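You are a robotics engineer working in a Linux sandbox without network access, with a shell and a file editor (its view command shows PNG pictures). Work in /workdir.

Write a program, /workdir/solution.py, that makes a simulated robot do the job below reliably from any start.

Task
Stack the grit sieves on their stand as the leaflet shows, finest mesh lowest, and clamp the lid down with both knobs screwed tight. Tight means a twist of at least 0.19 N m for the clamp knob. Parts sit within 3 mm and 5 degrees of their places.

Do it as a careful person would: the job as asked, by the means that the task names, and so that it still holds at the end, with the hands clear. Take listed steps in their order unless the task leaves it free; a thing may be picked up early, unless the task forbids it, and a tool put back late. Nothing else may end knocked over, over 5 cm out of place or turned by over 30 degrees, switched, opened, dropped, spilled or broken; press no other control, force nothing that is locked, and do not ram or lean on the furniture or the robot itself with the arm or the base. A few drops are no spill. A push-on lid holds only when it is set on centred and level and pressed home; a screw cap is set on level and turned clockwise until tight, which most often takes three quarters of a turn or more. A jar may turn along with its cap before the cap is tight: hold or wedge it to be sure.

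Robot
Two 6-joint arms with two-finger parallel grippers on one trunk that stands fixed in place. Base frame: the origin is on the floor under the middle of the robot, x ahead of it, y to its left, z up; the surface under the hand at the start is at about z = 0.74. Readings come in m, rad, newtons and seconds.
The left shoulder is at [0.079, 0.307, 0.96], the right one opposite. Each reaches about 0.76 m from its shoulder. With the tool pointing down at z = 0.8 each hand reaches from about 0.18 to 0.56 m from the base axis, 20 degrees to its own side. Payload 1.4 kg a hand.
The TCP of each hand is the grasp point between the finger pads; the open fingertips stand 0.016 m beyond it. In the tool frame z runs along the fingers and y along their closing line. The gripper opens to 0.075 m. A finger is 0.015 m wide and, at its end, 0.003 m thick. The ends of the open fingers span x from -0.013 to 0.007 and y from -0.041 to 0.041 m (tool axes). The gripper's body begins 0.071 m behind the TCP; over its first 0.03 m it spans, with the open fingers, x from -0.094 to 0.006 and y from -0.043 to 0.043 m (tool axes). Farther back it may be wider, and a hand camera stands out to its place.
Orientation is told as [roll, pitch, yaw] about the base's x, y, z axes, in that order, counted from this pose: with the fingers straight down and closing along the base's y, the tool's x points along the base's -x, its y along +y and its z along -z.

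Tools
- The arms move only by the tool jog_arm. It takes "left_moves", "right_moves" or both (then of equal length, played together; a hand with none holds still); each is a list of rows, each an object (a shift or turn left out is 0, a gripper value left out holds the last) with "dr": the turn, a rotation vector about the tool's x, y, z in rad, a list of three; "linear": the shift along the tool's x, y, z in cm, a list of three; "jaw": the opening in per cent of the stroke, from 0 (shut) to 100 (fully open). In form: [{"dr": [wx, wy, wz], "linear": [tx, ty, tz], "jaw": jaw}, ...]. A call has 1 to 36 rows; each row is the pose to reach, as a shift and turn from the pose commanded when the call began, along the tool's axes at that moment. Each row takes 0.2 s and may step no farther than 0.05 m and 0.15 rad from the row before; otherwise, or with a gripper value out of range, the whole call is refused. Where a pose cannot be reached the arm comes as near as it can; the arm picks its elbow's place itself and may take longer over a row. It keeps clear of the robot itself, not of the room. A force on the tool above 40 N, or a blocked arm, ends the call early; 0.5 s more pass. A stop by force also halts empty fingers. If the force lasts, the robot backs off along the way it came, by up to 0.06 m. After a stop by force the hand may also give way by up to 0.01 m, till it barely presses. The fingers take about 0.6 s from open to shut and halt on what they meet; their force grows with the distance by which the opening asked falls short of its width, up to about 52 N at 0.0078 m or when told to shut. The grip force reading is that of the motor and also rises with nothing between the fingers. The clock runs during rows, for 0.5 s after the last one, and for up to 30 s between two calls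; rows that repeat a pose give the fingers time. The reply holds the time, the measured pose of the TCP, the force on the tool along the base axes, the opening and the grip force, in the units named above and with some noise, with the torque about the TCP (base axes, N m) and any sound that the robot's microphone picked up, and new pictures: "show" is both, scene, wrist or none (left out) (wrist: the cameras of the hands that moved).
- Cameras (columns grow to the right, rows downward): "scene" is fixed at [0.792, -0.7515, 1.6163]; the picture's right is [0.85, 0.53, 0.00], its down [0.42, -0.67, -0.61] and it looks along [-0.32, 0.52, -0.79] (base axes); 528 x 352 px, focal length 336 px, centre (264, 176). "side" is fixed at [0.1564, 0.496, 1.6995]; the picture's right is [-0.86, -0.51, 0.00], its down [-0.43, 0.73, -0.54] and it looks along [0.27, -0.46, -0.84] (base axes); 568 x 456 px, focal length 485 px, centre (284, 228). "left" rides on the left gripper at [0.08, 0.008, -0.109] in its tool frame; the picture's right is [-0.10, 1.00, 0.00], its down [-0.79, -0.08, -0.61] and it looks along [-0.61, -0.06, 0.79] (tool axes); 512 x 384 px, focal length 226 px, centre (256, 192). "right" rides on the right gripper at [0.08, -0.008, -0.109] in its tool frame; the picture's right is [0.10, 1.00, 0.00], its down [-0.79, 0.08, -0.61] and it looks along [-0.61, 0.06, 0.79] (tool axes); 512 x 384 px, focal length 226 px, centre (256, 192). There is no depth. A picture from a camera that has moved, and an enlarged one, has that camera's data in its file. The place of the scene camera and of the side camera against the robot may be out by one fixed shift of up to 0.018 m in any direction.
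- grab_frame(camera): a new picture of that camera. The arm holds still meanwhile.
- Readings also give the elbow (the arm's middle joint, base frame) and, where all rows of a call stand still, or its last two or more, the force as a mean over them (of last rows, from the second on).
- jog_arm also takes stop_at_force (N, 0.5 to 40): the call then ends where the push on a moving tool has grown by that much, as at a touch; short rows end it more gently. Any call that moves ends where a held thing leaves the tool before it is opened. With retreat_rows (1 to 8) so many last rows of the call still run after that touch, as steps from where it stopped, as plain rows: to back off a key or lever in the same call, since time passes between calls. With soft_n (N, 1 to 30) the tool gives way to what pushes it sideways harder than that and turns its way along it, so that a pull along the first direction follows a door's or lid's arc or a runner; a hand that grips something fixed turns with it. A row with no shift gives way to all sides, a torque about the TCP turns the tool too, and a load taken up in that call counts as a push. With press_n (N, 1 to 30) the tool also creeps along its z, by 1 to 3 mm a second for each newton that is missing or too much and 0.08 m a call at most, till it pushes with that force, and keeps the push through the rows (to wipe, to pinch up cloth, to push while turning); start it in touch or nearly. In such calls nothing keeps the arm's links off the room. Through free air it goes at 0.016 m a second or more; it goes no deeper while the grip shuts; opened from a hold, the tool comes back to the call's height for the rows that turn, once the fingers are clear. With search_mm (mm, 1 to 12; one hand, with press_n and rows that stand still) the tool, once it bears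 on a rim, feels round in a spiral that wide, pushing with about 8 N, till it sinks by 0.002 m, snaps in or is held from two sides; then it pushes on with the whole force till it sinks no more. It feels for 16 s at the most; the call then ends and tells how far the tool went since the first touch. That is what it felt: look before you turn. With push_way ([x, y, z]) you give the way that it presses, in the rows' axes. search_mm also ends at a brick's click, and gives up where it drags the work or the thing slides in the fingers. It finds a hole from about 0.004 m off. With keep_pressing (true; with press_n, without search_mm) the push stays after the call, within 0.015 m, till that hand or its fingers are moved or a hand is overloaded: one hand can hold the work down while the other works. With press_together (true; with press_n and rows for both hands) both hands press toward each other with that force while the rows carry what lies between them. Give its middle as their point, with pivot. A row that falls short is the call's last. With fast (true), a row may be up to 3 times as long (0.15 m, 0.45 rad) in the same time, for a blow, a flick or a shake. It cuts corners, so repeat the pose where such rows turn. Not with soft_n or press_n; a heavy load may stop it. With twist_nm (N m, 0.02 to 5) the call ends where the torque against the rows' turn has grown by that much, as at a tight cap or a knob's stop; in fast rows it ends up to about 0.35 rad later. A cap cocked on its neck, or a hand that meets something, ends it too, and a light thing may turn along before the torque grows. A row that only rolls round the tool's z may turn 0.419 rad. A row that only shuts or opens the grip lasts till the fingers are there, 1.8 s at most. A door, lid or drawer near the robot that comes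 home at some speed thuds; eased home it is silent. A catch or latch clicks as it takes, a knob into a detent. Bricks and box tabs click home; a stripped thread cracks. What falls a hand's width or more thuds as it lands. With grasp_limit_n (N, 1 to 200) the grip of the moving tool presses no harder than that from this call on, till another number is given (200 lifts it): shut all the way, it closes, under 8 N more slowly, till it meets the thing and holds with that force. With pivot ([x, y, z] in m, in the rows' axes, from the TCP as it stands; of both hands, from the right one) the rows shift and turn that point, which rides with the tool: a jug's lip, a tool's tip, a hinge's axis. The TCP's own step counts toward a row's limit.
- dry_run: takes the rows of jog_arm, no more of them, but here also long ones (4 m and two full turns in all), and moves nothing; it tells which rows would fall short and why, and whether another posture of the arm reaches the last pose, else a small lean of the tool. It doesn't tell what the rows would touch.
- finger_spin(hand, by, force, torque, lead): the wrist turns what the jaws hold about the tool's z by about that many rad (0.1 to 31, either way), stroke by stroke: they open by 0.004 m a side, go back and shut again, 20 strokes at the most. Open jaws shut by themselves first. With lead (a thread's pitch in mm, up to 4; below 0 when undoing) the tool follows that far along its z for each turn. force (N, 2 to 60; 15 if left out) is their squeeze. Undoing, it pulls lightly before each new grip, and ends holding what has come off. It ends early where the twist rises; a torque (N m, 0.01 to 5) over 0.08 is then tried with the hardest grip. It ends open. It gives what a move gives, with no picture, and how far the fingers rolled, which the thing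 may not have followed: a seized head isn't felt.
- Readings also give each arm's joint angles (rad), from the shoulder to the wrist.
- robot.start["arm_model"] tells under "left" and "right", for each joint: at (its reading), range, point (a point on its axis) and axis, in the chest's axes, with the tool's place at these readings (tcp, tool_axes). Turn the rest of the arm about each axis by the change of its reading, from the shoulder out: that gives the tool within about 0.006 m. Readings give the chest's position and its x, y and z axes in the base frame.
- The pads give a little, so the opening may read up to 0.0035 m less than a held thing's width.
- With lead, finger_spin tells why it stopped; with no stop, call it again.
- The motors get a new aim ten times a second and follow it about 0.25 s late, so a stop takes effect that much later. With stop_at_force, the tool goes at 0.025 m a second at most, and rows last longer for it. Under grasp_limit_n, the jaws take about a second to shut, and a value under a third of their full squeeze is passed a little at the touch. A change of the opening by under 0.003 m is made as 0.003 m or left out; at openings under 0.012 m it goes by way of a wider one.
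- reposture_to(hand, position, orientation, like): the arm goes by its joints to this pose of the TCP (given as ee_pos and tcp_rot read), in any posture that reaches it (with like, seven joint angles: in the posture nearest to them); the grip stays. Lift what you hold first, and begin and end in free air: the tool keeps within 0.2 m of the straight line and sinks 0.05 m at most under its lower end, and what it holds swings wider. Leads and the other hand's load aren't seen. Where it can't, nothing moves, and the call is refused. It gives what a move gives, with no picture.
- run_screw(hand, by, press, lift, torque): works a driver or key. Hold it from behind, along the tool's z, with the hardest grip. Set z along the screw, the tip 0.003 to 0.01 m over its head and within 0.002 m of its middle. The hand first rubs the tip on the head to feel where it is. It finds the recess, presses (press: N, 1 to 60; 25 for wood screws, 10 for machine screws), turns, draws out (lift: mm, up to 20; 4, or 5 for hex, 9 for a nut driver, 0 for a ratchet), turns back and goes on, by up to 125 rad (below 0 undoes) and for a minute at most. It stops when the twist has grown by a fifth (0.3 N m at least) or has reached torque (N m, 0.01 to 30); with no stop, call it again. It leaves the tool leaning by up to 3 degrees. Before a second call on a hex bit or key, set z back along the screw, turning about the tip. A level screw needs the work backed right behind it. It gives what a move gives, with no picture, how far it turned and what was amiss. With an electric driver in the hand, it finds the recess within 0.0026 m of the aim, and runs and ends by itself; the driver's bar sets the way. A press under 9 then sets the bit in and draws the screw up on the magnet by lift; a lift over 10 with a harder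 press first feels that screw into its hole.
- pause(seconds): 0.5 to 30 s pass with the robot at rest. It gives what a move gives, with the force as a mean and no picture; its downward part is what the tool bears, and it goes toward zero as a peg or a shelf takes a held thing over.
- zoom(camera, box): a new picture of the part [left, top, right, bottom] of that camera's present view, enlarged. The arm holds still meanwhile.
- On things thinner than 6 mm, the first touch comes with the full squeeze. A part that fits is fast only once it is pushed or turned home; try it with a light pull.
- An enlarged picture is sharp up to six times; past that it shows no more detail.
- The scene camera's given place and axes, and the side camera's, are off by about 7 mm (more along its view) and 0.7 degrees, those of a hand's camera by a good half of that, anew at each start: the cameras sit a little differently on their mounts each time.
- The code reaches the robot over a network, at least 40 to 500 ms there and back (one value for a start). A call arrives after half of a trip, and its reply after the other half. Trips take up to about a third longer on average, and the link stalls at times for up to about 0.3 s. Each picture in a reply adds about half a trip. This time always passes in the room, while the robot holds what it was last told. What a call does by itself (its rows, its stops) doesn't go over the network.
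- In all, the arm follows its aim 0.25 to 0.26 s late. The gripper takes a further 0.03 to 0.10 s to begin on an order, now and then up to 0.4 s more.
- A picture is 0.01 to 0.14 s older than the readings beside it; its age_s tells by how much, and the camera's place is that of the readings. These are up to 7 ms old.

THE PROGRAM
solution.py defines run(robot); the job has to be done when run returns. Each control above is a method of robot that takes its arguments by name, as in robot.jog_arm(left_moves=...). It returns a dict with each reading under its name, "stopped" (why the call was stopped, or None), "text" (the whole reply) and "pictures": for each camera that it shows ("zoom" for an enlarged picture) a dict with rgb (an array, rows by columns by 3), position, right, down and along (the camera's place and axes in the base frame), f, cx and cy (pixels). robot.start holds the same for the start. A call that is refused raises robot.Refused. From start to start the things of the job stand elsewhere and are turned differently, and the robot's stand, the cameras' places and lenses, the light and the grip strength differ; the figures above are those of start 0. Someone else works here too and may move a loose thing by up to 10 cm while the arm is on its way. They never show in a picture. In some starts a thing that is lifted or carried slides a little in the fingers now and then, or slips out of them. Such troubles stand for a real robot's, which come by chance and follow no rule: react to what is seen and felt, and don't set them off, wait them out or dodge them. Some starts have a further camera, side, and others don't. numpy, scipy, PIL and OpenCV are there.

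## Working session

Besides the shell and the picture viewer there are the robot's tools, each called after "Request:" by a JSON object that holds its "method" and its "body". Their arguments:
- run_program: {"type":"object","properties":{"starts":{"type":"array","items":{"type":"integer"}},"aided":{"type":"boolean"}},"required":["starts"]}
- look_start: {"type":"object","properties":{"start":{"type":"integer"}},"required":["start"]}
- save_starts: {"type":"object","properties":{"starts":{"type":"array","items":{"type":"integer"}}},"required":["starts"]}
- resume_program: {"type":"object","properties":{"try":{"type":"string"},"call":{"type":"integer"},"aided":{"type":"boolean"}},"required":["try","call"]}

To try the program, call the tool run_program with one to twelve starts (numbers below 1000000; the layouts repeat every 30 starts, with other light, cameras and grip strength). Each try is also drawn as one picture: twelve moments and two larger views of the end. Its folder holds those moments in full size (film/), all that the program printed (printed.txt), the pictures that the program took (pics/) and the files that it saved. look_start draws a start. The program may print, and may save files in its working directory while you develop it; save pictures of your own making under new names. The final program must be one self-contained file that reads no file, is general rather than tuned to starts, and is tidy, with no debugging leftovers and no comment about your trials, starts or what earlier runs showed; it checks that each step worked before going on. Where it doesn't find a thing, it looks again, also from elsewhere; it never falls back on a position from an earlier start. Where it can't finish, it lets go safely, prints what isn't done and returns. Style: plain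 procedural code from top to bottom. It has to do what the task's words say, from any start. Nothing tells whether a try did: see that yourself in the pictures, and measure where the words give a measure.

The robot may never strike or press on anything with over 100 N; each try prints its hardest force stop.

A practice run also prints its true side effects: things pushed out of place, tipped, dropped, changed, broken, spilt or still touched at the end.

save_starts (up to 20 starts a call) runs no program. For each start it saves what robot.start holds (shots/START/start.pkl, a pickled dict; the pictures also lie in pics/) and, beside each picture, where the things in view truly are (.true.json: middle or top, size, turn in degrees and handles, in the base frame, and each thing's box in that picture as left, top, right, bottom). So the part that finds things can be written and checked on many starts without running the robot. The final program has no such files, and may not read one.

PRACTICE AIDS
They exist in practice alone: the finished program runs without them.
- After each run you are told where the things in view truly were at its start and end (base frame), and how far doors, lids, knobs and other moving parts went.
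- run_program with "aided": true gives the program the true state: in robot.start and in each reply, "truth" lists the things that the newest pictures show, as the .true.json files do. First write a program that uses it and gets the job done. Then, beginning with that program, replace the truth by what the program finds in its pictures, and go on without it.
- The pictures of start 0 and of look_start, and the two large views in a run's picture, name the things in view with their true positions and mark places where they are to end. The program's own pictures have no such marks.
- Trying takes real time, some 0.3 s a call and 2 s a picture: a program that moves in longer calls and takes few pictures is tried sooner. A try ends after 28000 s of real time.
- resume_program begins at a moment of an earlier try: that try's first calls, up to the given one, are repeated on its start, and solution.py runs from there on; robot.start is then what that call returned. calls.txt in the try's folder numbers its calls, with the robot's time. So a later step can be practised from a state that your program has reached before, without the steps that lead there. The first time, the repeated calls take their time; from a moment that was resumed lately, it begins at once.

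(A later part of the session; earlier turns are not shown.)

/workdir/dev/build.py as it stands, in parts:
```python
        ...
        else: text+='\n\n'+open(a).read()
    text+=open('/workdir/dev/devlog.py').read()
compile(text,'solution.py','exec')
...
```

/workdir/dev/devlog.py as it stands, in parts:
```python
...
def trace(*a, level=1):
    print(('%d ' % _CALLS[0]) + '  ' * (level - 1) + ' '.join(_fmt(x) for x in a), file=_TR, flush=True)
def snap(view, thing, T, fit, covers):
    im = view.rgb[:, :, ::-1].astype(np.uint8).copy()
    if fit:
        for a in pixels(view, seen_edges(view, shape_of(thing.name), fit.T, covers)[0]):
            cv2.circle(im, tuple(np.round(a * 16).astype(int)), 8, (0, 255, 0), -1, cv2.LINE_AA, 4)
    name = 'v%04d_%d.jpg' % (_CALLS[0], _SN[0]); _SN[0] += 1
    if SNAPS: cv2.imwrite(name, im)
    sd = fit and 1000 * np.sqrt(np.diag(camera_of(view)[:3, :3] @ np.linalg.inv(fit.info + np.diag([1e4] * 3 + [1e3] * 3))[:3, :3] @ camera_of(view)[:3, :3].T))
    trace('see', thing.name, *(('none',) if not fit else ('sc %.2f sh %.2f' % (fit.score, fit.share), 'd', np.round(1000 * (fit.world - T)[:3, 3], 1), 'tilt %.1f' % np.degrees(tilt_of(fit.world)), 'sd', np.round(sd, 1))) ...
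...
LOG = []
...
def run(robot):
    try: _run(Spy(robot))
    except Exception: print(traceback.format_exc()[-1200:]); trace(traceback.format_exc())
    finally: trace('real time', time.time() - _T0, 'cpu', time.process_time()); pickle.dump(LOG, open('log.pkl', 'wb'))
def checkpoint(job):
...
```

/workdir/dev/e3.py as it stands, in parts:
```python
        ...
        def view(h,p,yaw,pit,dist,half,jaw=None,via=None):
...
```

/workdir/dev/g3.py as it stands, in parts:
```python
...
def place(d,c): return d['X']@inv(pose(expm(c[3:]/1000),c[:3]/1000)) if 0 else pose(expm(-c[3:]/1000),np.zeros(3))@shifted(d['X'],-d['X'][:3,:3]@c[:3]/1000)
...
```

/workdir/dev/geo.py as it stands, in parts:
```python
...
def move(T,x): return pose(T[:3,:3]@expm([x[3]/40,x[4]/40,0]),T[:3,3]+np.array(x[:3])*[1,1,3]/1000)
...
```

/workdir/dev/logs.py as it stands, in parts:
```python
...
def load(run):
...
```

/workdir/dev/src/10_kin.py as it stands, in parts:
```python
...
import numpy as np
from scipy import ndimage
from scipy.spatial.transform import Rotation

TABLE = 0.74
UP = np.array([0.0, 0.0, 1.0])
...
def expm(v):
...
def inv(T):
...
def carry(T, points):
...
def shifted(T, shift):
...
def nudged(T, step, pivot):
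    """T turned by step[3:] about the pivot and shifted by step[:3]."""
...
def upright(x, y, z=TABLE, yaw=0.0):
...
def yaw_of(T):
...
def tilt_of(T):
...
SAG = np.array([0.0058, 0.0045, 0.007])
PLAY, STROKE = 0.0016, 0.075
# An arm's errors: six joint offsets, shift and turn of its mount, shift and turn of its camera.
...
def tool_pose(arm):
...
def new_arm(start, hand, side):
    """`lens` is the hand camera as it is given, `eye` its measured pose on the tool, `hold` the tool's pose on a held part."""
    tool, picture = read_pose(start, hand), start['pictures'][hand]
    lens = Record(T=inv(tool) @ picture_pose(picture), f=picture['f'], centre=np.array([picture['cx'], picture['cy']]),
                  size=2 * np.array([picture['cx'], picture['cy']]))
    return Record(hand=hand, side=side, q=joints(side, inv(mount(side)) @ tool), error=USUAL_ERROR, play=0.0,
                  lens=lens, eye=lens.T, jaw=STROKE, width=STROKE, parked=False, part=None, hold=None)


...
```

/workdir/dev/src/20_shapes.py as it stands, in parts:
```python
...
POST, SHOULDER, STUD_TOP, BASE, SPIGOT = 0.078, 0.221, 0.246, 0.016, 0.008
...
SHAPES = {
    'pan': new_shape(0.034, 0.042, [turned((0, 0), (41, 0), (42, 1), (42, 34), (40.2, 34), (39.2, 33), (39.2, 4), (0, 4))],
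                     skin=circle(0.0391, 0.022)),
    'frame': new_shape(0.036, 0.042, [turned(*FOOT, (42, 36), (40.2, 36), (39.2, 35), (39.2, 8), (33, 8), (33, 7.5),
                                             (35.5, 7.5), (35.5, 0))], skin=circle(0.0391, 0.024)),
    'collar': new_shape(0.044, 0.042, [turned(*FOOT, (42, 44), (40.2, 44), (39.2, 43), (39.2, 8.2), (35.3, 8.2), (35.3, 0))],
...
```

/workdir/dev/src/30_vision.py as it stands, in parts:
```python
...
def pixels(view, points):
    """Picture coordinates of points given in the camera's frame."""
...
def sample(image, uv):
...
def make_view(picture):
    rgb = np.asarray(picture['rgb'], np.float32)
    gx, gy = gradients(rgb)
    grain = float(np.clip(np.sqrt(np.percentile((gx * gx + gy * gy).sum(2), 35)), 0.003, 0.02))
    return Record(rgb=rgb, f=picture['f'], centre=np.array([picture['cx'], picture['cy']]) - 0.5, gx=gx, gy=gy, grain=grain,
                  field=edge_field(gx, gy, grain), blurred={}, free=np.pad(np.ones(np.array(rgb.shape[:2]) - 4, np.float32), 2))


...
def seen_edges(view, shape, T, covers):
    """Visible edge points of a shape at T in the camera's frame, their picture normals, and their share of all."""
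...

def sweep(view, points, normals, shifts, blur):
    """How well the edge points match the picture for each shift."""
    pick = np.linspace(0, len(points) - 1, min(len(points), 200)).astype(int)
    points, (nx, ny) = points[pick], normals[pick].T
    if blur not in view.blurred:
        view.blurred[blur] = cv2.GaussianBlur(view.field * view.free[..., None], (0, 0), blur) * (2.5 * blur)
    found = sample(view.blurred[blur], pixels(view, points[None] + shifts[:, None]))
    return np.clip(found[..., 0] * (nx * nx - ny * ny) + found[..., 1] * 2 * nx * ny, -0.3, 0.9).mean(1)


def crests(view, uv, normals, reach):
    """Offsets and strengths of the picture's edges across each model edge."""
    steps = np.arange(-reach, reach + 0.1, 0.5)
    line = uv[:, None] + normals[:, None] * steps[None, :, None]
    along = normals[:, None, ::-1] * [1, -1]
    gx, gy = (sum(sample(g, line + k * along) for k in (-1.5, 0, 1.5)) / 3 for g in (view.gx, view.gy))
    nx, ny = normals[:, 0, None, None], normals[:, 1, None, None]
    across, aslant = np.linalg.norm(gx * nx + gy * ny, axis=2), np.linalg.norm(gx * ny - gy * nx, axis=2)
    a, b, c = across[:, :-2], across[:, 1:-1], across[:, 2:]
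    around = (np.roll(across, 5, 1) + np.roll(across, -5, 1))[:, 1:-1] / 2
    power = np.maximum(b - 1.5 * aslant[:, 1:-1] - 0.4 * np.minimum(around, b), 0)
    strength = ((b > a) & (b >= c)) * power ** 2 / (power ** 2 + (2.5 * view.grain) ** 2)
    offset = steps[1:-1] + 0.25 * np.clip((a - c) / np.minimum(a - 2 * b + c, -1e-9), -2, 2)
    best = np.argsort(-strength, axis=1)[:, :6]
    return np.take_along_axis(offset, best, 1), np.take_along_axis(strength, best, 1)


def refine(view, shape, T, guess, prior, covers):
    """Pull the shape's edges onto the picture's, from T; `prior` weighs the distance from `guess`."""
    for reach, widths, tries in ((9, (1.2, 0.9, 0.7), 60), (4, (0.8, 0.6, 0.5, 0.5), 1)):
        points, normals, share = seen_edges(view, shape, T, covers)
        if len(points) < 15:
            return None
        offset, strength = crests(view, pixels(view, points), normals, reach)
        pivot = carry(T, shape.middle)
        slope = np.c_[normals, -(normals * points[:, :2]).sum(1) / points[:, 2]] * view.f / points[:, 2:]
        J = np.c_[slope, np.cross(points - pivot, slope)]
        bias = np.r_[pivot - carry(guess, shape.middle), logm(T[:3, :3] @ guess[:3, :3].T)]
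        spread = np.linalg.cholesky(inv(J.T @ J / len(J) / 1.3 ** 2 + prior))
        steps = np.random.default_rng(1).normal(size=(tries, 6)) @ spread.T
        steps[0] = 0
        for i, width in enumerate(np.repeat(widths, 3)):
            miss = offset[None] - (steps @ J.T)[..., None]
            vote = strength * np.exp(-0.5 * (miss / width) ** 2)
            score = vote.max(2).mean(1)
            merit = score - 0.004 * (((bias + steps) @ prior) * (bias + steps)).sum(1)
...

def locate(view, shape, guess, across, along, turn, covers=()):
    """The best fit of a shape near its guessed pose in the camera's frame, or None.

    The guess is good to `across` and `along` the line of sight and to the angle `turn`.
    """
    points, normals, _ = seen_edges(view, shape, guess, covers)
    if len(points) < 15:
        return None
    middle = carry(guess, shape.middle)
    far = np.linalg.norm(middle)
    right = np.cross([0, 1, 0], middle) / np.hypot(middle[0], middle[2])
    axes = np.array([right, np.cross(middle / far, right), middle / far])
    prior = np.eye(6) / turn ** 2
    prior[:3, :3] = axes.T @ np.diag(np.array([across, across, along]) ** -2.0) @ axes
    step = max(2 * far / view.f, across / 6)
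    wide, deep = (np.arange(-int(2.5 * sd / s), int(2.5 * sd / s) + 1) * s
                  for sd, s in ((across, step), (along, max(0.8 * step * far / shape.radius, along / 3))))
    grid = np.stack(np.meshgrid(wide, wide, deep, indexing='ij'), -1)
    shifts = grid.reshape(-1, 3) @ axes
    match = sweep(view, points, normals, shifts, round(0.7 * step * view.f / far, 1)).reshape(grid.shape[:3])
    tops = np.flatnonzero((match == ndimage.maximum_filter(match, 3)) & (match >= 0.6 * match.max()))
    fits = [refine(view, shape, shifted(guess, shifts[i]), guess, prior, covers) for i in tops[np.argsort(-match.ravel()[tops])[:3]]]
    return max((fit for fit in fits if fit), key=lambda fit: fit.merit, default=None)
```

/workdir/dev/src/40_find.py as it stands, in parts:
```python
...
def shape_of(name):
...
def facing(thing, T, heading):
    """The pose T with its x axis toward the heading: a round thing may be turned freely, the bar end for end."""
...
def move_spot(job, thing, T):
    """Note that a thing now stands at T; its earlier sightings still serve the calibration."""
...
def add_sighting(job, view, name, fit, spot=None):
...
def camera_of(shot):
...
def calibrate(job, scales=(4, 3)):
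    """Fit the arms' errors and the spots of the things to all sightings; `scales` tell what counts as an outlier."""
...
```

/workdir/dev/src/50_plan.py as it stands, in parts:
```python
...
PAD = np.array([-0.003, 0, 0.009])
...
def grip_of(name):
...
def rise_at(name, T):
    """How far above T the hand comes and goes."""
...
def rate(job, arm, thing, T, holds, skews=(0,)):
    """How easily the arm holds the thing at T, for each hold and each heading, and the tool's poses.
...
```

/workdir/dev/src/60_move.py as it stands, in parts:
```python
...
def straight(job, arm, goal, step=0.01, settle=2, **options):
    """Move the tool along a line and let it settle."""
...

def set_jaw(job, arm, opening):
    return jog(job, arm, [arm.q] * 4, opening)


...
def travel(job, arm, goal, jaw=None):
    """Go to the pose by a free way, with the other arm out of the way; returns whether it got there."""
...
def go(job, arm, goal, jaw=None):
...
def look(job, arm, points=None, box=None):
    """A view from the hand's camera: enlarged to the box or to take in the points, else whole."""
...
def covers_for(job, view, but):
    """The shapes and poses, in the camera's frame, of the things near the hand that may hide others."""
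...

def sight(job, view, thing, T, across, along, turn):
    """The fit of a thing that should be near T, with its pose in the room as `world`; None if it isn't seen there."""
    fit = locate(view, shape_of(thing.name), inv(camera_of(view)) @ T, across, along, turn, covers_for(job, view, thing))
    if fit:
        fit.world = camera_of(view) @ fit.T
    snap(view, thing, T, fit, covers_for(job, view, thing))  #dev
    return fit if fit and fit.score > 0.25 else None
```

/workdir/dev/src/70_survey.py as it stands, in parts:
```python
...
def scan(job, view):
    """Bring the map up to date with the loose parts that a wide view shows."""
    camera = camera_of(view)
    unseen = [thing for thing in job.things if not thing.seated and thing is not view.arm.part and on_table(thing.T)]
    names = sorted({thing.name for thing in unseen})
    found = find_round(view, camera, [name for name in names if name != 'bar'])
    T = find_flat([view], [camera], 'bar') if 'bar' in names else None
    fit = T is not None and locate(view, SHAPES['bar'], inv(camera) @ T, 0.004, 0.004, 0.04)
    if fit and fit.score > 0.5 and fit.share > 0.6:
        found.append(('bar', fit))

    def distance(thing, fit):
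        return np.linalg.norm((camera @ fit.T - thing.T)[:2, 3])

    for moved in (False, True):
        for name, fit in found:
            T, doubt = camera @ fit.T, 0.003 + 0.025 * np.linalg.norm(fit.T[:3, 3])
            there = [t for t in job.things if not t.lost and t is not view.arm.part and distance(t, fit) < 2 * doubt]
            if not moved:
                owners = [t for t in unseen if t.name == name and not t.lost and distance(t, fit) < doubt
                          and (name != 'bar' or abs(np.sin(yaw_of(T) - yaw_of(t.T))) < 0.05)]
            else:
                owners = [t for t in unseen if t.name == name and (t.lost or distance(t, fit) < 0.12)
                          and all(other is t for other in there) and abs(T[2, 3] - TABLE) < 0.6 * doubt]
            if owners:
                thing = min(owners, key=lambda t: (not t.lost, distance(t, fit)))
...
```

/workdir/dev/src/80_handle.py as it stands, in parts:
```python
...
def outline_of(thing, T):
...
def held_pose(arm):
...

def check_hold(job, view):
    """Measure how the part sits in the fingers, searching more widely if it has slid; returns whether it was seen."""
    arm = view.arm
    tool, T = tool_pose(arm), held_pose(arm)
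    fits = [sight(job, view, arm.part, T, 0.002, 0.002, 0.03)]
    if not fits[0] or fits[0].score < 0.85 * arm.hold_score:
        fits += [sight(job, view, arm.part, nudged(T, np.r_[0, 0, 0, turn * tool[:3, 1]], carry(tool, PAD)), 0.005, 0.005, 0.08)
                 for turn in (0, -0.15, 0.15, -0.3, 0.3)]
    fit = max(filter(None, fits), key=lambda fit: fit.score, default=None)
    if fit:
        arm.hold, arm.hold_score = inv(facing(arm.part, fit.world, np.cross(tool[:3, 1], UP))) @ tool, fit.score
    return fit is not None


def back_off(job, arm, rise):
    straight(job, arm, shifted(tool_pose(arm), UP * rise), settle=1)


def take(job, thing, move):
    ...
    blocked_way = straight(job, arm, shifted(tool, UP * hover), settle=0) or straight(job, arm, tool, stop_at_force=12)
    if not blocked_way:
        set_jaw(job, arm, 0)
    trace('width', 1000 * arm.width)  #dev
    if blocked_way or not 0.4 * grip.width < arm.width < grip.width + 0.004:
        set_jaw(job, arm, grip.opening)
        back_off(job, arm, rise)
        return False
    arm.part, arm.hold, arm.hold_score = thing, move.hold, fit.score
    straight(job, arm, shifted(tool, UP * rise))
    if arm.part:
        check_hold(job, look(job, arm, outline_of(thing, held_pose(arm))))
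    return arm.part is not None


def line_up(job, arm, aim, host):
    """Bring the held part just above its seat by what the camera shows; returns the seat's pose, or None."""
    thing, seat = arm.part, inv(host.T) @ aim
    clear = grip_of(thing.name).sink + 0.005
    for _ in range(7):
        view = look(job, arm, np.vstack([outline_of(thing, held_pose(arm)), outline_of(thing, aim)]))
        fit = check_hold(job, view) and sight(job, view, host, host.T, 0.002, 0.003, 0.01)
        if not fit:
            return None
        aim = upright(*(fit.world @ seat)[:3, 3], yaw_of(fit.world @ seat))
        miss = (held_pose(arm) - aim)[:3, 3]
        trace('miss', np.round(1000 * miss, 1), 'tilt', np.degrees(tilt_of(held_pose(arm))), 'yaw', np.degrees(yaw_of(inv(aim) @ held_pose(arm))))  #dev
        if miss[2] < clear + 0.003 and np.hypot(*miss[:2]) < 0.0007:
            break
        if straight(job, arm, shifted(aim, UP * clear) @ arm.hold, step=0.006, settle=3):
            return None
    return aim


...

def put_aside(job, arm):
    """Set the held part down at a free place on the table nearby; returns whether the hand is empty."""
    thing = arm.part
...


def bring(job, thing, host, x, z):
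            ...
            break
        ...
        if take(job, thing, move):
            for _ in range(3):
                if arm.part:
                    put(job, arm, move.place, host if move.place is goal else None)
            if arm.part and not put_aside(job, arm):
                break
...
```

```bash
cd /workdir/dev && cp -r src src_bak1 && python - <<'EOF'
import re
def sub(f,a,b,n=1):
    s=open(f).read(); assert s.count(a)>=1,(f,a); 
    if n==1: assert s.count(a)==1,(f,a,s.count(a))
    open(f,'w').write(s.replace(a,b))
sub('src/10_kin.py','PLAY, STROKE = 0.0016, 0.075','PLAY, STROKE = 0.0028, 0.075')
sub('src/10_kin.py','jaw=STROKE, width=STROKE, parked=False, part=None, hold=None','width=STROKE, parked=False, part=None, hold=None')
f='src/30_vision.py'
s=open(f).read()
a=s.index('def sweep(');b=s.index('def crests(')
s=s[:a]+'''def slopes(view, points, normals, pivot):
    """How many pixels each edge moves across itself for a shift and for a turn about the pivot."""
    slope = np.c_[normals, -(normals * points[:, :2]).sum(1) / points[:, 2]] * view.f / points[:, 2:]
    return np.c_[slope, np.cross(points - pivot, slope)]


def sweep(view, points, normals, steps, pivot, blur):
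    """How well the edge points match the picture after each step of shift and turn."""
    pick = np.linspace(0, len(points) - 1, min(len(points), 200)).astype(int)
    nx, ny = normals[pick].T
    points = (points[pick] - pivot) @ expm(-steps[:, 3:]) + (pivot + steps[:, None, :3])
    found = sample(cv2.GaussianBlur(view.field * view.free[..., None], (0, 0), blur) * (2.5 * blur), pixels(view, points))
    return np.clip(found[..., 0] * (nx * nx - ny * ny) + found[..., 1] * 2 * nx * ny, -0.3, 0.9).mean(1)


'''+s[b:]
s=s.replace('''        slope = np.c_[normals, -(normals * points[:, :2]).sum(1) / points[:, 2]] * view.f / points[:, 2:]
        J = np.c_[slope, np.cross(points - pivot, slope)]
''','''        J = slopes(view, points, normals, pivot)
''').replace(', blurred={}','')
a=s.index('def locate(')
s=s[:a]+'''def locate(view, shape, guess, across, along, turn, covers=(), slides=np.zeros((0, 6))):
    """The best fit of a shape near its guessed pose in the camera's frame, or None.

    The guess is good to `across` and `along` the line of sight and to the angle `turn`. Three `slides`, each a shift
    and a turn about the shape's middle, tell in what further ways it may be off.
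    """
    points, normals, _ = seen_edges(view, shape, guess, covers)
    if len(points) < 15:
        return None
    middle = carry(guess, shape.middle)
    ray = middle / np.linalg.norm(middle)
    right = np.cross([0, 1, 0], ray) / np.hypot(ray[0], ray[2])
    ways = np.vstack([slides, block_diag([across * right, across * np.cross(ray, right), along * ray], turn * np.eye(3))])
    reach = np.percentile(abs(slopes(view, points, normals, middle) @ ways[:3].T), 90, axis=0) + 0.1
    spacing = max(2, np.cbrt(np.prod(5 * reach + 2) / 12000))
    grid = np.stack(np.meshgrid(*[np.arange(-int(2.5 / s), int(2.5 / s) + 1) * s for s in np.maximum(spacing / reach, 0.1)],
                                indexing='ij'), -1)
    steps = grid.reshape(-1, 3) @ ways[:3]
    match = sweep(view, points, normals, steps, middle, 0.7 * spacing).reshape(grid.shape[:3])
    tops = np.flatnonzero((match == ndimage.maximum_filter(match, 3)) & (match >= 0.6 * match.max()))
    fits = [refine(view, shape, nudged(guess, steps[i], middle), guess, inv(ways.T @ ways), covers)
            for i in tops[np.argsort(-match.ravel()[tops])[:3]]]
    return max(filter(None, fits), key=lambda fit: fit.merit, default=None)
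'''
open(f,'w').write(s)
sub('src/10_kin.py','from scipy import ndimage\n','from scipy import ndimage\nfrom scipy.linalg import block_diag\n')
EOF
cat logs.py; export OMP_NUM_THREADS=1; time python t1.py 2 12 2>&1 | cut -c1-260
```

```text
import pickle,glob,cv2,os
def load(run):
    d=f'/workdir/runs/{run}'
    L=pickle.load(open(d+'/log.pkl','rb'))
    files=sorted(glob.glob(d+'/pics/*.png'),key=lambda f:int(os.path.basename(f).split('_')[0]))
    by={}
    for f in files: by.setdefault(os.path.basename(f)[:-4].split('_',1)[1],[]).append(f)
    for k,kw,r in L:
        for n,p in r.get('pictures',{}).items():
            f=by[n].pop(0);p['file']=f;p['rgb']=cv2.imread(f)[:,:,::-1].copy()
    return L
stand [ 0.493 -0.195] 93 [0.24 0.36 0.51 0.47 0.52 0.51 0.45 0.46]
bar [ 0.649 -0.211] 99 [0.72 0.74 0.75 0.75 0.44 0.76 0.79 0.74 0.8  0.18]
leaflet [ 0.821 -0.127] 0 [0.64 0.7  0.6  0.56]
2 time 24 0 4 sightings 85 unused []
  spots 16 shift [-0.7357  3.0774] yaw -0.43 res [0.5 1.  0.8 1.3 1.5 0.6 0.8 0.3 0.9 1.6 0.7 1.2 1.2 0.7 0.2] count [4, 6, 7, 7, 7, 5, 5, 4, 4, 2, 6, 5, 3, 7, 9, 4] leaf [ 0.8274 -0.1257] 0.7
stand [0.517 0.101] -123 [0.51 0.56 0.54 0.51 0.54 0.38 0.45]
bar [0.313 0.225] 99 [0.92 0.91 0.87 0.83 0.73 0.71 0.71]
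leaflet [0.7888 0.1877] -4 [0.95 0.56 0.94 0.78 0.77 0.63]
12 time 31 0 4 sightings 97 unused [('pan', np.float64(0.47), array([0.483, 0.297, 0.732]))]
  spots 16 shift [ 7.7214 -8.5104] yaw 1.06 res [2.  1.1 1.2 0.7 1.2 1.3 0.9 0.8 0.9 1.4 1.1 1.2 1.  0.2 0.8] count [3, 3, 6, 5, 5, 4, 6, 9, 8, 9, 4, 5, 9, 7, 7, 6] leaf [0.7929 0.1862] -3.5
real	1m4.622s
user	1m3.550s
sys	0m1.144s
```

```bash
cd /workdir/dev && cat > t7.py <<'EOF'
from lib import *
import lib
# fit gain of play per arm from the sightings of a checkpoint
job=pickle.load(open(sys.argv[1],'rb'))
base=[s.play for s in job.sightings]
def cost():
    out=[]
    for s in job.sightings:
        if not s.spot or s.name=='leaflet': continue
        T=inv(camera_of(s))@s.spot.T;m=np.r_[shape_of(s.name).middle,1]
        d=camera_of(s)[:3,:3]@((T-s.T)@m)[:3]
        out.append((s.arm.side,np.log(1+((s.weight[:3,:3]@((T-s.T)@m)[:3])**2).sum()/9),np.linalg.norm(d)))
    o=np.array(out);return [(round(o[o[:,0]==k,1].sum(),1),round(1000*np.median(o[o[:,0]==k,2]),2)) for k in(-1,1)]
for g in(0,.5,1,1.5,2):
    for s,p in zip(job.sightings,base): s.play=p*g
    calibrate(job,(4,3,3,3));print(g,g*.0016,cost(),len(base))
EOF
export OMP_NUM_THREADS=1; python t7.py ../runs/011_start0/job0048.pkl;  ls ../runs/011_start0/job*; python t7.py ../runs/011_start0/job0458.pkl
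```

```text
0 0.0 [(np.float64(3.5), np.float64(1.51)), (np.float64(10.0), np.float64(2.96))] 97
0.5 0.0008 [(np.float64(3.2), np.float64(1.42)), (np.float64(8.4), np.float64(2.91))] 97
1 0.0016 [(np.float64(3.3), np.float64(1.32)), (np.float64(7.2), np.float64(2.88))] 97
1.5 0.0024000000000000002 [(np.float64(3.8), np.float64(1.29)), (np.float64(6.4), np.float64(2.79))] 97
2 0.0032 [(np.float64(4.8), np.float64(1.44)), (np.float64(6.0), np.float64(2.72))] 97
../runs/011_start0/job0048.pkl
../runs/011_start0/job0078.pkl
../runs/011_start0/job0108.pkl
../runs/011_start0/job0126.pkl
../runs/011_start0/job0154.pkl
../runs/011_start0/job0184.pkl
../runs/011_start0/job0207.pkl
../runs/011_start0/job0219.pkl
../runs/011_start0/job0249.pkl
../runs/011_start0/job0279.pkl
../runs/011_start0/job0309.pkl
../runs/011_start0/job0337.pkl
../runs/011_start0/job0356.pkl
../runs/011_start0/job0386.pkl
../runs/011_start0/job0404.pkl
../runs/011_start0/job0415.pkl
../runs/011_start0/job0428.pkl
../runs/011_start0/job0458.pkl
../runs/011_start0/job0482.pkl
0 0.0 [(np.float64(13.6), np.float64(1.59)), (np.float64(18.1), np.float64(1.89))] 174
0.5 0.0008 [(np.float64(13.1), np.float64(1.61)), (np.float64(14.6), np.float64(1.78))] 174
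1 0.0016 [(np.float64(13.9), np.float64(1.54)), (np.float64(13.1), np.float64(1.86))] 174
1.5 0.0024000000000000002 [(np.float64(16.1), np.float64(1.55)), (np.float64(13.7), np.float64(1.94))] 174
2 0.0032 [(np.float64(19.2), np.float64(1.69)), (np.float64(16.1), np.float64(1.98))] 174
```

```bash
cd /workdir/dev && python - <<'EOF'
def sub(f,a,b):
    s=open(f).read(); assert s.count(a)==1,(f,a,s.count(a))
    open(f,'w').write(s.replace(a,b))
sub('src/10_kin.py','0.0028','0.0026')
f='src/60_move.py'
s=open(f).read()
a=s.index('def sight(')
s=s[:a]+'''def sight(job, view, thing, T, across, along, turn, **options):
    """The fit of a thing that should be near T, with its pose in the room as `world`; None if it isn't seen there."""
    camera = camera_of(view)
    fit = locate(view, shape_of(thing.name), inv(camera) @ T, across, along, turn, covers_for(job, view, thing), **options)
    if fit:
        fit.world = camera @ fit.T
    snap(view, thing, T, fit, covers_for(job, view, thing), (across, along, turn), options)  #dev
    return fit if fit and fit.score > 0.25 else None
'''
s=s.replace('''def set_jaw(''','''def settle(job, arm, goal):
    """Move the tool to a pose close by, again if friction leaves it short; returns why it was stopped, if it was."""
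    for _ in range(3):
        stopped = straight(job, arm, goal, step=0.006, settle=3)
        if stopped or np.linalg.norm((tool_pose(arm) - goal)[:2, 3]) < 0.0004:
            break
    return stopped


def set_jaw(''')
open(f,'w').write(s)
sub('devlog.py','def snap(view, thing, T, fit, covers):\n','''SIGHTS = []
def snap(view, thing, T, fit, covers, sds=None, options=None):
    SIGHTS.append(dict(call=_CALLS[0], no=_SN[0], name=thing.name, T=T, camera=camera_of(view), fit=fit, sds=sds, options=options, hand=view.arm.hand, eye=view.arm.eye, width=view.arm.width,
        held=view.arm.part and view.arm.part.name, covers=[([k for k, v in SHAPES.items() if v is s][0], C) for s, C in covers]))
''')
sub('devlog.py',"pickle.dump(LOG, open('log.pkl', 'wb'))","pickle.dump(LOG, open('log.pkl', 'wb')); pickle.dump((globals().get('RESUME_AT', 0), SIGHTS), open('sights.pkl', 'wb'))")
f='src/70_survey.py'
sub(f,'''    if fit and fit.score > 0.5 and fit.share > 0.6:
        found.append(('bar', fit))
''','''    if fit and fit.score > 0.5 and fit.share > 0.6:
        found.append(('bar', fit))
    found = [(name, fit) for name, fit in found if np.linalg.norm(fit.T[:3, 3]) < view.f / 600]
''')
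sub(f,"0.003 + 0.025 * np.linalg.norm(fit.T[:3, 3])","0.003 + 0.04 * np.linalg.norm(fit.T[:3, 3])")
sub(f,"distance(t, fit) < 2 * doubt]","distance(t, fit) < min(2 * doubt, 0.04)]")
f='src/80_handle.py'
s=open(f).read()
a=s.index('def check_hold(');b=s.index('def back_off(')
s=s[:a]+'''def check_hold(job, view):
    """Measure how the part sits in the fingers, where it may have slid or turned; returns whether it was seen."""
    arm = view.arm
    tool, T = tool_pose(arm), held_pose(arm)
    x, y, z = inv(arm.eye)[:3, :3].T
    lever = carry(inv(arm.hold @ arm.eye), shape_of(arm.part.name).middle) - carry(inv(arm.eye), PAD)
    slides = np.array([np.r_[0.004 * x, 0, 0, 0], np.r_[0.004 * z, 0, 0, 0], 0.1 * np.r_[np.cross(y, lever), y]])
    fit = sight(job, view, arm.part, T, 0.002, 0.002, 0.03)
    slid = sight(job, view, arm.part, T, 0.001, 0.001, 0.02, slides=slides)
    if slid and (not fit or slid.score > fit.score + 0.03):
        fit = slid
    if fit:
        arm.hold = inv(facing(arm.part, fit.world, np.cross(tool[:3, 1], UP))) @ tool
    return fit is not None


'''+s[b:]
s=s.replace("arm.part, arm.hold, arm.hold_score = thing, move.hold, fit.score","arm.part, arm.hold = thing, move.hold")
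a=s.index('def line_up(');b=s.index('def put_aside(')
s=s[:a]+'''def see_stand(job, arm):
    """The stand's pose as the hand sees it now, or None. The hand steps aside for it if the bar hides the studs."""
    if arm.part.name == 'bar':
        tool = tool_pose(arm)
        aside = 0.04 * np.sign(arm.eye[1, 3]) * tool[:3, 1] - 0.04 * np.cross(tool[:3, 1], UP)
        if not go(job, arm, shifted(tool, 1.4 * aside)) or straight(job, arm, shifted(tool, aside), step=0.006):
            return None
    view = look(job, arm, carry(job.stand.T, np.array([(x, 0, z) for x in (-0.09, 0.09) for z in (0, STUD_TOP)])))
    fit = sight(job, view, job.stand, job.stand.T, 0.003, 0.003, 0.01)
    if fit and arm.part.name == 'bar':
        straight(job, arm, shifted(tool, (fit.world - job.stand.T)[:3] @ [0, 0, SHOULDER, 1]), step=0.006)
    return fit and fit.world


def line_up(job, arm, aim, host, offset):
    """Bring the held part just above its seat by what the camera shows; returns the pose to lower it to, or None.

    A ring is set toward the stand's axis as far as its seat allows, so that the stack grows straight.
    """
    thing, seat = arm.part, inv(host.T) @ aim
    clear = grip_of(thing.name).sink + 0.004
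    stand = None if 'insert' in thing.name else see_stand(job, arm)
    if host is job.stand and stand is None:
        return None
    for tries in range(6):
        if not arm.part:
            return None
        view = look(job, arm, np.vstack([outline_of(thing, held_pose(arm)), outline_of(thing, aim)]))
        if not check_hold(job, view):
            return None
        fit = Record(world=stand) if thing.name == 'bar' else sight(job, view, host, host.T, 0.003, 0.003, 0.01)
        if not fit:
            return None
        T = fit.world @ seat
        if tries == 0 and host is not job.stand and stand is not None:
            lean = (carry(stand, UP * (aim[2, 3] - TABLE)) - T[:3, 3]) * [1, 1, 0]
            trace('lean', 1000 * lean)  #dev
            offset = offset + lean * min(1, 0.001 / np.linalg.norm(lean))
        aim = upright(*(T[:3, 3] + offset), yaw_of(T))
        miss = (held_pose(arm) - aim)[:3, 3] - UP * clear
        trace('miss', np.round(1000 * miss, 1), 'tilt', np.degrees(tilt_of(held_pose(arm))), 'yaw', np.degrees(yaw_of(inv(aim) @ held_pose(arm))))  #dev
        if abs(miss[2]) < 0.003 and np.hypot(*miss[:2]) < 0.0004 + 0.00015 * tries and tilt_of(held_pose(arm)) < 0.02:
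            break
        if settle(job, arm, shifted(aim, UP * clear) @ arm.hold):
            return None
    return aim


def lower(job, arm, aim):
    """Lower the held part straight down to the height of `aim`; returns whether it got there level."""
    drop = held_pose(arm)[2, 3] - aim[2, 3]
    straight(job, arm, shifted(tool_pose(arm), -UP * drop), step=0.004, stop_at_force=12)
    if not arm.part or not check_hold(job, look(job, arm, outline_of(arm.part, aim))):
        return False
    trace('down', np.round(1000 * (held_pose(arm) - aim)[:3, 3], 1), 'tilt', np.degrees(tilt_of(held_pose(arm))))  #dev
    return held_pose(arm)[2, 3] < aim[2, 3] + 0.003 and tilt_of(held_pose(arm)) < 0.03


def put(job, arm, place, host=None, offset=np.zeros(3)):
    """Set the held part down at the place, lined up with its host if it has one; returns whether it was let go there."""
    thing, grip, rise = arm.part, grip_of(arm.part.name), rise_at(arm.part.name, place)
    ease, tools = rate(job, arm, thing, place, arm.hold[None])
    if ease.max() == -np.inf or not travel(job, arm, shifted(tools[0, ease.argmax()], UP * rise)):
        return False
    aim = tools[0, ease.argmax()] @ inv(arm.hold)
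    if host:
        aim = line_up(job, arm, aim, host, offset)
    else:
        check_hold(job, look(job, arm, outline_of(thing, held_pose(arm))))
        straight(job, arm, shifted(aim, UP * 0.012) @ arm.hold, stop_at_force=12)
    if aim is not None and thing.name == 'knob': return knob_test(job, arm, aim)  #dev
    stages = (0.018, 0) if host and thing.name == 'bar' else (0,)
    if aim is None or not all(arm.part and lower(job, arm, shifted(aim, UP * stage)) for stage in stages):
        back_off(job, arm, place[2, 3] + rise - held_pose(arm)[2, 3])
        return False
    arm.part = None
    set_jaw(job, arm, grip.opening)
    move_spot(job, thing, upright(*aim[:2, 3], place[2, 3], yaw_of(aim)))
    back_off(job, arm, rise)
    view = look(job, arm, outline_of(thing, aim))
    fit = sight(job, view, thing, aim, 0.003, 0.003, 0.04)
    if not fit:
        thing.lost = True
    elif (np.linalg.norm((fit.world - aim)[:2, 3]) > 0.006 or tilt_of(fit.world) > 0.055
          or fit.world[2, 3] > aim[2, 3] + (0.006 if 'insert' in thing.name else 0.003)):
        trace('NOT SEATED')  #dev
        move_spot(job, thing, fit.world)
    else:
        thing.seated = host is not None
        if 'insert' not in thing.name or not host:
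            add_sighting(job, view, thing.name, fit, thing)
            calibrate(job)
    return True


'''+s[b:]
s=s.replace('''            for _ in range(3):
                if arm.part:
                    put(job, arm, move.place, host if move.place is goal else None)
''','''            for along, across in (0, 0), (0, 0), (1, 0), (-1, 0), (0, 1), (0, -1):
                if arm.part:
                    y = tool_pose(arm)[:3, 1]
                    put(job, arm, move.place, host if move.place is goal else None, 0.0015 * (along * np.cross(y, UP) + across * y))
''')
open(f,'w').write(s)
EOF
cat > x5.py <<'EOF'
def knob_test(job, arm, aim):
    checkpoint(job)
    raise SystemError('at knob')
EOF
python build.py x5.py 011:458
```

```text
1462 lines
```

Request:
{"method": "resume_program", "body": {"try": "011_start0", "call": 458, "aided": true}}

```text
start 0: the program ran to its end; ended at 854 s after 0 calls; force stops 0; side effects: none; picture: runs/014_start0/film.png
truly, at the start (base frame, m): sieve stand middle [0.46, -0.093, 0.863], turned -88.0 degrees; catch pan middle [0.406, 0.072, 0.757], turned -90.0 degrees; sieve frame middle [0.612, -0.028, 0.758], turned -87.0 degrees; red mesh insert middle [0.544, -0.282, 0.752], turned 84.0 degrees; sieve frame middle [0.613, 0.168, 0.758], turned 44.0 degrees; yellow mesh insert middle [0.353, -0.45, 0.752], turned 171.0 degrees; sieve frame middle [0.602, 0.314, 0.758], turned -63.0 degrees; green mesh insert middle [0.418, -0.265, 0.752], turned -100.0 degrees; sieve frame middle [0.396, 0.216, 0.758], turned 94.0 degrees; blue mesh insert middle [0.485, -0.412, 0.752], turned -91.0 degrees; filling collar middle [0.435, 0.42, 0.762], turned -5.0 degrees; sieve lid middle [0.6, -0.593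, 0.755], turned 14.0 degrees; clamp bar middle [0.312, -0.134, 0.746], turned 83.0 degrees; clamp knob middle [0.301, -0.288, 0.747], turned 163.0 degrees; clamp knob middle [0.461, -0.519, 0.747], turned 54.0 degrees; small blue echeveria middle [0.386, 0.771, 0.77], turned -90.0 degrees
truly, at the end (base frame, m): sieve stand middle [0.46, -0.093, 0.863], turned -88.0 degrees; catch pan middle [0.46, -0.092, 0.773], turned -113.0 degrees; sieve frame middle [0.46, -0.091, 0.8], turned -112.0 degrees; red mesh insert middle [0.459, -0.092, 0.802], turned 80.0 degrees; sieve frame middle [0.46, -0.091, 0.828], turned 0.0 degrees; yellow mesh insert middle [0.46, -0.091, 0.83], turned -156.0 degrees; sieve frame middle [0.461, -0.09, 0.884], turned -122.0 degrees; green mesh insert middle [0.461, -0.09, 0.858], turned -87.0 degrees; sieve frame middle [0.46, -0.09, 0.856], turned 72.0 degrees; blue mesh insert middle [0.46, -0.09, 0.886], turned -59.0 degrees; filling collar middle [0.461, -0.091, 0.916], turned -76.0 degrees; sieve lid middle [0.46, -0.091, 0.945], turned 87.0 degrees; clamp bar middle [0.312, -0.134, 0.746], turned 83.0 degrees; clamp knob middle [0.301, -0.288, 0.747], turned 163.0 degrees; clamp knob middle [0.461, -0.519, 0.747], turned 54.0 degrees; leaflet middle [0.79, -0.184, 0.873], turned -86.0 degrees
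Traceback (most recent call last):
  File "solution.py", line 1452, in run
    try: _run(Spy(robot))
         ~~~~^^^^^^^^^^^^
  File "solution.py", line 1393, in run
    job = Record(robot=robot, arms=[new_arm(robot.start, 'left', -1.0), new_arm(robot.start, 'right', 1.0)],
                                    ~~~~~~~^^^^^^^^^^^^^^^^^^^^^^^^^^^
  File "solution.py", line 166, in new_arm
    tool, picture = read_pose(start, hand), start['pictures'][hand]
                                            ~~~~~~~~~~~~~~~~~^^^^^^
KeyError: 'left'
```

```bash
cd /workdir/dev && cat >> devlog.py <<'EOF'
if 'RESUME' in globals():
    def new_arm(*a): return None
EOF
python build.py x5.py 011:458
```

```text
1464 lines
```

Request:
{"method": "resume_program", "body": {"try": "011_start0", "call": 458, "aided": true}}

```text
start 0: the program ran to its end; ended at 957 s after 60 calls; force stops 0; side effects: sieve nut is still touched; picture: runs/015_start0/film.png
truly, at the start (base frame, m): sieve stand middle [0.46, -0.093, 0.863], turned -88.0 degrees; catch pan middle [0.406, 0.072, 0.757], turned -90.0 degrees; sieve frame middle [0.612, -0.028, 0.758], turned -87.0 degrees; red mesh insert middle [0.544, -0.282, 0.752], turned 84.0 degrees; sieve frame middle [0.613, 0.168, 0.758], turned 44.0 degrees; yellow mesh insert middle [0.353, -0.45, 0.752], turned 171.0 degrees; sieve frame middle [0.602, 0.314, 0.758], turned -63.0 degrees; green mesh insert middle [0.418, -0.265, 0.752], turned -100.0 degrees; sieve frame middle [0.396, 0.216, 0.758], turned 94.0 degrees; blue mesh insert middle [0.485, -0.412, 0.752], turned -91.0 degrees; filling collar middle [0.435, 0.42, 0.762], turned -5.0 degrees; sieve lid middle [0.6, -0.593, 0.755], turned 14.0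 degrees; clamp bar middle [0.312, -0.134, 0.746], turned 83.0 degrees; clamp knob middle [0.301, -0.288, 0.747], turned 163.0 degrees; clamp knob middle [0.461, -0.519, 0.747], turned 54.0 degrees; small blue echeveria middle [0.386, 0.771, 0.77], turned -90.0 degrees
truly, at the end (base frame, m): sieve stand middle [0.46, -0.093, 0.863], turned -88.0 degrees; catch pan middle [0.46, -0.092, 0.773], turned -113.0 degrees; sieve frame middle [0.46, -0.091, 0.8], turned -112.0 degrees; sieve frame middle [0.46, -0.091, 0.828], turned 0.0 degrees; sieve frame middle [0.461, -0.09, 0.884], turned -122.0 degrees; sieve frame middle [0.46, -0.09, 0.856], turned 72.0 degrees; filling collar middle [0.461, -0.091, 0.916], turned -76.0 degrees; sieve lid middle [0.46, -0.091, 0.945], turned 87.0 degrees; clamp bar middle [0.459, -0.092, 0.967], turned 92.0 degrees; clamp knob middle [0.463, -0.171, 0.998], turned 151.0 degrees; clamp knob middle [0.461, -0.519, 0.747], turned 54.0 degrees; leaflet middle [0.79, -0.184, 0.873], turned -86.0 degrees
Traceback (most recent call last):
  File "solution.py", line 1452, in run
    try: _run(Spy(robot))
         ~~~~^^^^^^^^^^^^
  File "solution.py", line 1396, in run
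    trouble = assemble(job)
  File "solution.py", line 1386, in assemble
    if not bring(job, thing, job.stand if name in ('pan', 'bar', 'knob') else rings[-1], x, z):
           ~~~~~^^^^^^^^^^^^^^^^^^^^^^^^^^^^^^^^^^^^^^^^^^^^^^^^^^^^^^^^^^^^^^^^^^^^^^^^^^^^^^
  File "solution.py", line 1363, in bring
    put(job, arm, move.place, host if move.place is goal else None, 0.0015 * (along * np.cross(y, UP) + across * y))
    ~~~^^^^^^^^^^^^^^^^^^^^^^^^^^^^^^^^^^^^^^^^^^^^^^^^^^^^^^^^^^^^^^^^^^^^^^^^^^^^^^^^^^^^^^^^^^^^^^^^^^^^^^^^^^^^^
  File "solution.py", line 1311, in put
    if aim is not None and thing.name == 'knob': return knob_test(job, arm, aim)  #dev
                                                        ~~~~~~~~~^^^^^^^^^^^^^^^
  File "solution.py", line 1407, in knob_test
    raise SystemError('at knob')
SystemError: at knob
```

```bash
cd /workdir && cut -c1-200 runs/015*/trace.txt
```

```text
458 plan bar right stops 0 ease 0.739 0.631 pitch 40.0 off [0.012 0] to [0.458 -0.091 0.96]
459   jog r 14 0.048  err [0.2 -0.1 -0.4] F [-0.7 0 0.6] M [-0.01 0 0] w 47.7 
461   see bar sc 0.86 sh 0.58 d [0.9 3.3 0] tilt 0.3 sd [0.1 0.7 0.3] v0461_0.jpg
462   jog r 8 None  err [-1.3 -0.4 0.6] F [-0.9 0.2 0.5] M [0.03 0.01 0] w 47.7 
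463   see bar sc 0.69 sh 0.75 d [-0.1 1.9 0.4] tilt 0.3 sd [0.1 0.2 0.1] v0463_1.jpg
464   jog r 1 None  err [0.1 -0.1 -0.2] F [-1.2 0.4 0.1] M [0.01 -0.02 -0.02] w 47.7 
465   jog r 4 None {'stop_at_force': 12} err [-0 -0.6 0.4] F [0.1 0 -0.4] M [0 0.04 -0.04] w 47.7 
466   jog r 4 0  err [0.5 -0.5 -0.1] F [-1.0 -0.9 0] M [0.01 -0.04 0.01] w 23.3 
466 width 23.3
467   jog r 9 None  err [0.4 1.4 -16.3] F [-1.2 0.4 0.6] M [0 -0.04 0.02] w 0 stopped in row 6 (right hand): the held thing left the tool; the commanded pose is now the measured one
467 DROPPED bar [0.311 -0.117 0.812]
469   jog r 13 0.075  err [-0.1 1.2 0.1] F [-0.8 -0.6 -0.1] M [0.01 0.01 -0.03] w 75.1 
471 MOVED bar [0.309 -0.129] [0.308 -0.127 0.737] score 0.82
471 plan bar right stops 0 ease 0.787 0.63 pitch 40.0 off [0.012 0] to [0.458 -0.091 0.96]
472   jog r 12 0.048  err [-1.7 -1.8 0] F [-0.1 0.8 0] M [0 0.03 -0.02] w 48.1 
474   see bar sc 0.87 sh 0.59 d [1.5 3.6 -0.8] tilt 0.3 sd [0.2 0.8 0.3] v0474_2.jpg
475   jog r 8 None  err [1.2 1.7 0.8] F [1.2 -1.1 0.9] M [0.02 -0.02 0.04] w 48.1 
476   see bar sc 0.71 sh 0.74 d [0.2 1.8 0] tilt 0.4 sd [0 0.2 0.1] v0476_3.jpg
477   jog r 1 None  err [-0.6 -0.7 -1.9] F [0.3 -0.3 -0.8] M [0 0.03 0.01] w 48.1 
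478   jog r 4 None {'stop_at_force': 12} err [0.5 0.2 2.1] F [-0.4 0.3 0.5] M [0.02 0.01 -0.01] w 48.1 
479   jog r 4 0  err [0 0 -0.4] F [0.7 -0.2 0.6] M [-0.03 0.03 -0.02] w 22.9 
479 width 22.9
480   jog r 9 None  err [-1.6 -1.8 -2.2] F [-0.5 -0.1 -2.5] M [-0.02 -0.01 0] w 22.9 
481   see bar sc 0.67 sh 0.62 d [-0.4 -1.8 -1.2] tilt 0.1 sd [0.1 0.1 0.1] v0481_4.jpg
481   see bar sc 0.67 sh 0.62 d [-0.4 -1.8 -1.2] tilt 0.2 sd [0.1 0.1 0.1] v0481_5.jpg
482   jog r 15 None  err [1.2 -0.1 0.8] F [-0.9 -0.4 -2.2] M [0.02 -0.03 0] w 22.9 
483   jog r 10 None  err [-14.3 23.7 2.9] F [1.0 -0.9 0.3] M [0.03 -0.02 -0.02] w 22.9 
484   jog r 4 None  err [-2.3 1.6 -2.0] F [-0.7 0.2 -1.3] M [0.03 -0.02 0.03] w 22.9 
485   see stand sc 0.52 sh 0.20 d [1.2 1.4 -0] tilt 0.3 sd [0.5 0.4 0.2] v0485_6.jpg
486   jog r 11 None  err [-1.9 -0.6 -0.1] F [1.0 0.1 -0.9] M [0.01 -0.02 0.03] w 22.9 
487   see bar sc 0.74 sh 0.63 d [0.2 -0.1 0.1] tilt 0.3 sd [0 0.1 0.1] v0487_7.jpg
487   see bar sc 0.74 sh 0.63 d [0.2 -0.1 0.1] tilt 0.2 sd [0 0.1 0.1] v0487_8.jpg
487 miss [-0.4 -0.6 11.8] tilt 0.268 yaw 0.17
488   jog r 5 None  err [0.6 0.8 1.0] F [0.6 0.7 -0.9] M [0.06 0.03 0.04] w 22.9 
489   jog r 4 None  err [-0.2 -0.4 -0.3] F [0 0.3 -0.9] M [0.03 0.05 -0.05] w 22.9 
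490   jog r 4 None  err [1.0 -0.1 -0.1] F [-1.0 -0.2 -1.4] M [-0.02 0.01 0.01] w 22.9 
491   see bar sc 0.74 sh 0.63 d [0 -0 0] tilt 0.3 sd [0 0.1 0.1] v0491_9.jpg
491   see bar sc 0.74 sh 0.63 d [0 -0 0] tilt 0.2 sd [0 0.1 0.1] v0491_10.jpg
491 miss [0.6 0.3 0.1] tilt 0.251 yaw 0.0674
492   jog r 4 None  err [-0.2 -0.7 -1.5] F [1.9 1.4 0.1] M [0.02 -0.01 0] w 22.9 
493   jog r 4 None  err [0.6 0.6 1.4] F [-0.9 0.5 -2.1] M [0 0.01 -0.01] w 22.9 
494   jog r 4 None  err [-0.2 -0.3 -0.3] F [0.6 0.3 -0.7] M [-0.02 0 -0.04] w 22.9 
495   see bar sc 0.71 sh 0.63 d [0.1 -0.1 0.1] tilt 0.4 sd [0 0.1 0.1] v0495_11.jpg
495   see bar sc 0.71 sh 0.63 d [0.1 -0.1 0] tilt 0.3 sd [0 0.1 0.1] v0495_12.jpg
495 miss [-0.4 -0.5 -0.1] tilt 0.409 yaw -0.148
496   jog r 5 None {'stop_at_force': 12} err [-0.3 -0.5 -1.3] F [0.9 0.6 -0.1] M [0.05 0.01 0.02] w 22.9 
497   see bar sc 0.70 sh 0.62 d [0.1 -0 0] tilt 0.6 sd [0 0.1 0.1] v0497_13.jpg
497   see bar sc 0.70 sh 0.62 d [0.1 -0 0] tilt 0.5 sd [0 0.1 0.1] v0497_14.jpg
497 down [-1.0 -0.8 -1.2] tilt 0.566
498   jog r 7 None {'stop_at_force': 12} err [0.7 0.7 1.8] F [1.1 -0.1 0.8] M [0.03 -0.06 0.01] w 22.9 
499   see bar sc 0.65 sh 0.53 d [-0.3 0.1 -0.2] tilt 1.1 sd [0 0.1 0.1] v0499_15.jpg
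499   see bar sc 0.64 sh 0.52 d [-0.2 -0 -0.2] tilt 0.4 sd [0 0.1 0.1] v0499_16.jpg
499 down [-0.6 0.3 1.3] tilt 1.1
500   jog r 4 0.048  err [0.1 -0 0.7] F [0.9 -1.0 -0.3] M [0 -0.02 -0.02] w 48.1 
501   jog r 6 None  err [-0.1 0.2 1.7] F [0.3 -0.2 -0.2] M [0 -0.02 -0.04] w 48.1 
502   see bar sc 0.71 sh 0.56 d [-0.3 -0.7 0.8] tilt 1.0 sd [0.1 0.9 0.2] v0502_17.jpg
502 plan knob right stops 0 ease 0.908 0.696 pitch 20.0 off [-0.006 0] to [0.461 -0.168 0.972]
503   jog r 16 0.04  err [-0.6 1.3 -0.6] F [0.1 1.3 0.4] M [0.04 0.01 -0.01] w 40.0 
505   see knob sc 0.71 sh 1.00 d [-0.6 -0.4 1.1] tilt 0.2 sd [0.1 0.1 0.2] v0505_18.jpg
506   jog r 7 None  err [-0.4 -0.1 -0.2] F [-0.5 0 -0.2] M [-0.01 0 -0.01] w 40.0 
507   see knob sc 0.68 sh 1.00 d [-0.7 0.1 1.2] tilt 0.2 sd [0.1 0.1 0.2] v0507_19.jpg
508   jog r 1 None  err [-0.3 -0.8 -0.4] F [0.5 -0.4 0.7] M [0 0.01 -0.03] w 40.0 
509   jog r 5 None {'stop_at_force': 12} err [0.7 -0 0.4] F [0.3 -0.2 -0.2] M [0 0.03 -0.02] w 40.0 
510   jog r 4 0  err [0.1 0.1 -0.5] F [1.2 -0.7 1.4] M [-0.01 0 0] w 24.4 
510 width 24.4
511   jog r 10 None  err [-0.3 0.2 -0.1] F [0.8 0.4 -0.9] M [0.01 -0.02 0.01] w 24.4 
512   see knob sc 0.69 sh 0.69 d [0 0.2 -0.2] tilt 0.0 sd [0.2 0.1 0.1] v0512_20.jpg
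512   see knob sc 0.69 sh 0.69 d [0 0.2 -0.2] tilt 0.0 sd [0.2 0.1 0.1] v0512_21.jpg
513   jog r 15 None  err [-0.5 -0 2.0] F [-1.3 0.4 -0.6] M [0 0.02 0] w 24.4 
514   see stand sc 0.50 sh 0.51 d [0.1 0.3 -0.1] tilt 0.0 sd [0.1 0.1 0.2] v0514_22.jpg
515   see knob sc 0.70 sh 0.68 d [0.1 0.1 -0.1] tilt 0.3 sd [0.2 0.1 0.1] v0515_23.jpg
515   see knob sc 0.70 sh 0.69 d [0.1 0.1 -0.1] tilt 0.2 sd [0.2 0.1 0.1] v0515_24.jpg
515   see stand sc 0.53 sh 0.05 d [0.2 -0.2 -0.5] tilt 0.2 sd [3.5 1.3 0.6] v0515_25.jpg
515 miss [-0.5 -0.4 13.1] tilt 0.253 yaw -0.115
516   jog r 6 None  err [-0.4 -0.5 -1.3] F [0.9 0.8 -0.1] M [-0.01 0.02 -0.01] w 24.4 
517   jog r 4 None  err [0.2 0.2 0.5] F [-0.5 0.7 -0.3] M [0.02 0 0.01] w 24.4 
518   see knob sc 0.68 sh 0.69 d [-0.2 -0.1 0.1] tilt 0.2 sd [0.2 0.1 0.1] v0518_26.jpg
518   see knob sc 0.68 sh 0.69 d [-0.2 -0.1 0.1] tilt 0.2 sd [0.2 0.1 0.1] v0518_27.jpg
518   see stand sc 0.72 sh 0.02 d [1.1 0.4 -0.9] tilt 0.1 sd [4.1 1.4 1.2] v0518_28.jpg
518 miss [-0.2 -0.1 1.3] tilt 0.247 yaw -0.108
518 Traceback (most recent call last):
  File "solution.py", line 1452, in run
    try: _run(Spy(robot))
         ~~~~^^^^^^^^^^^^
  File "solution.py", line 1396, in run
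    trouble = assemble(job)
  File "solution.py", line 1386, in assemble
    if not bring(job, thing, job.stand if name in ('pan', 'bar', 'knob') else rings[-1], x, z):
           ~~~~~^^^^^^^^^^^^^^^^^^^^^^^^^^^^^^^^^^^^^^^^^^^^^^^^^^^^^^^^^^^^^^^^^^^^^^^^^^^^^^
  File "solution.py", line 1363, in bring
    put(job, arm, move.place, host if move.place is goal else None, 0.0015 * (along * np.cross(y, UP) + across * y))
    ~~~^^^^^^^^^^^^^^^^^^^^^^^^^^^^^^^^^^^^^^^^^^^^^^^^^^^^^^^^^^^^^^^^^^^^^^^^^^^^^^^^^^^^^^^^^^^^^^^^^^^^^^^^^^^^^
  File "solution.py", line 1311, in put
    if aim is not None and thing.name == 'knob': return knob_test(job, arm, aim)  #dev
                                                        ~~~~~~~~~^^^^^^^^^^^^^^^
  File "solution.py", line 1407, in knob_test
    raise SystemError('at knob')
SystemError: at knob

518 real time 100.8 cpu 7.9
```

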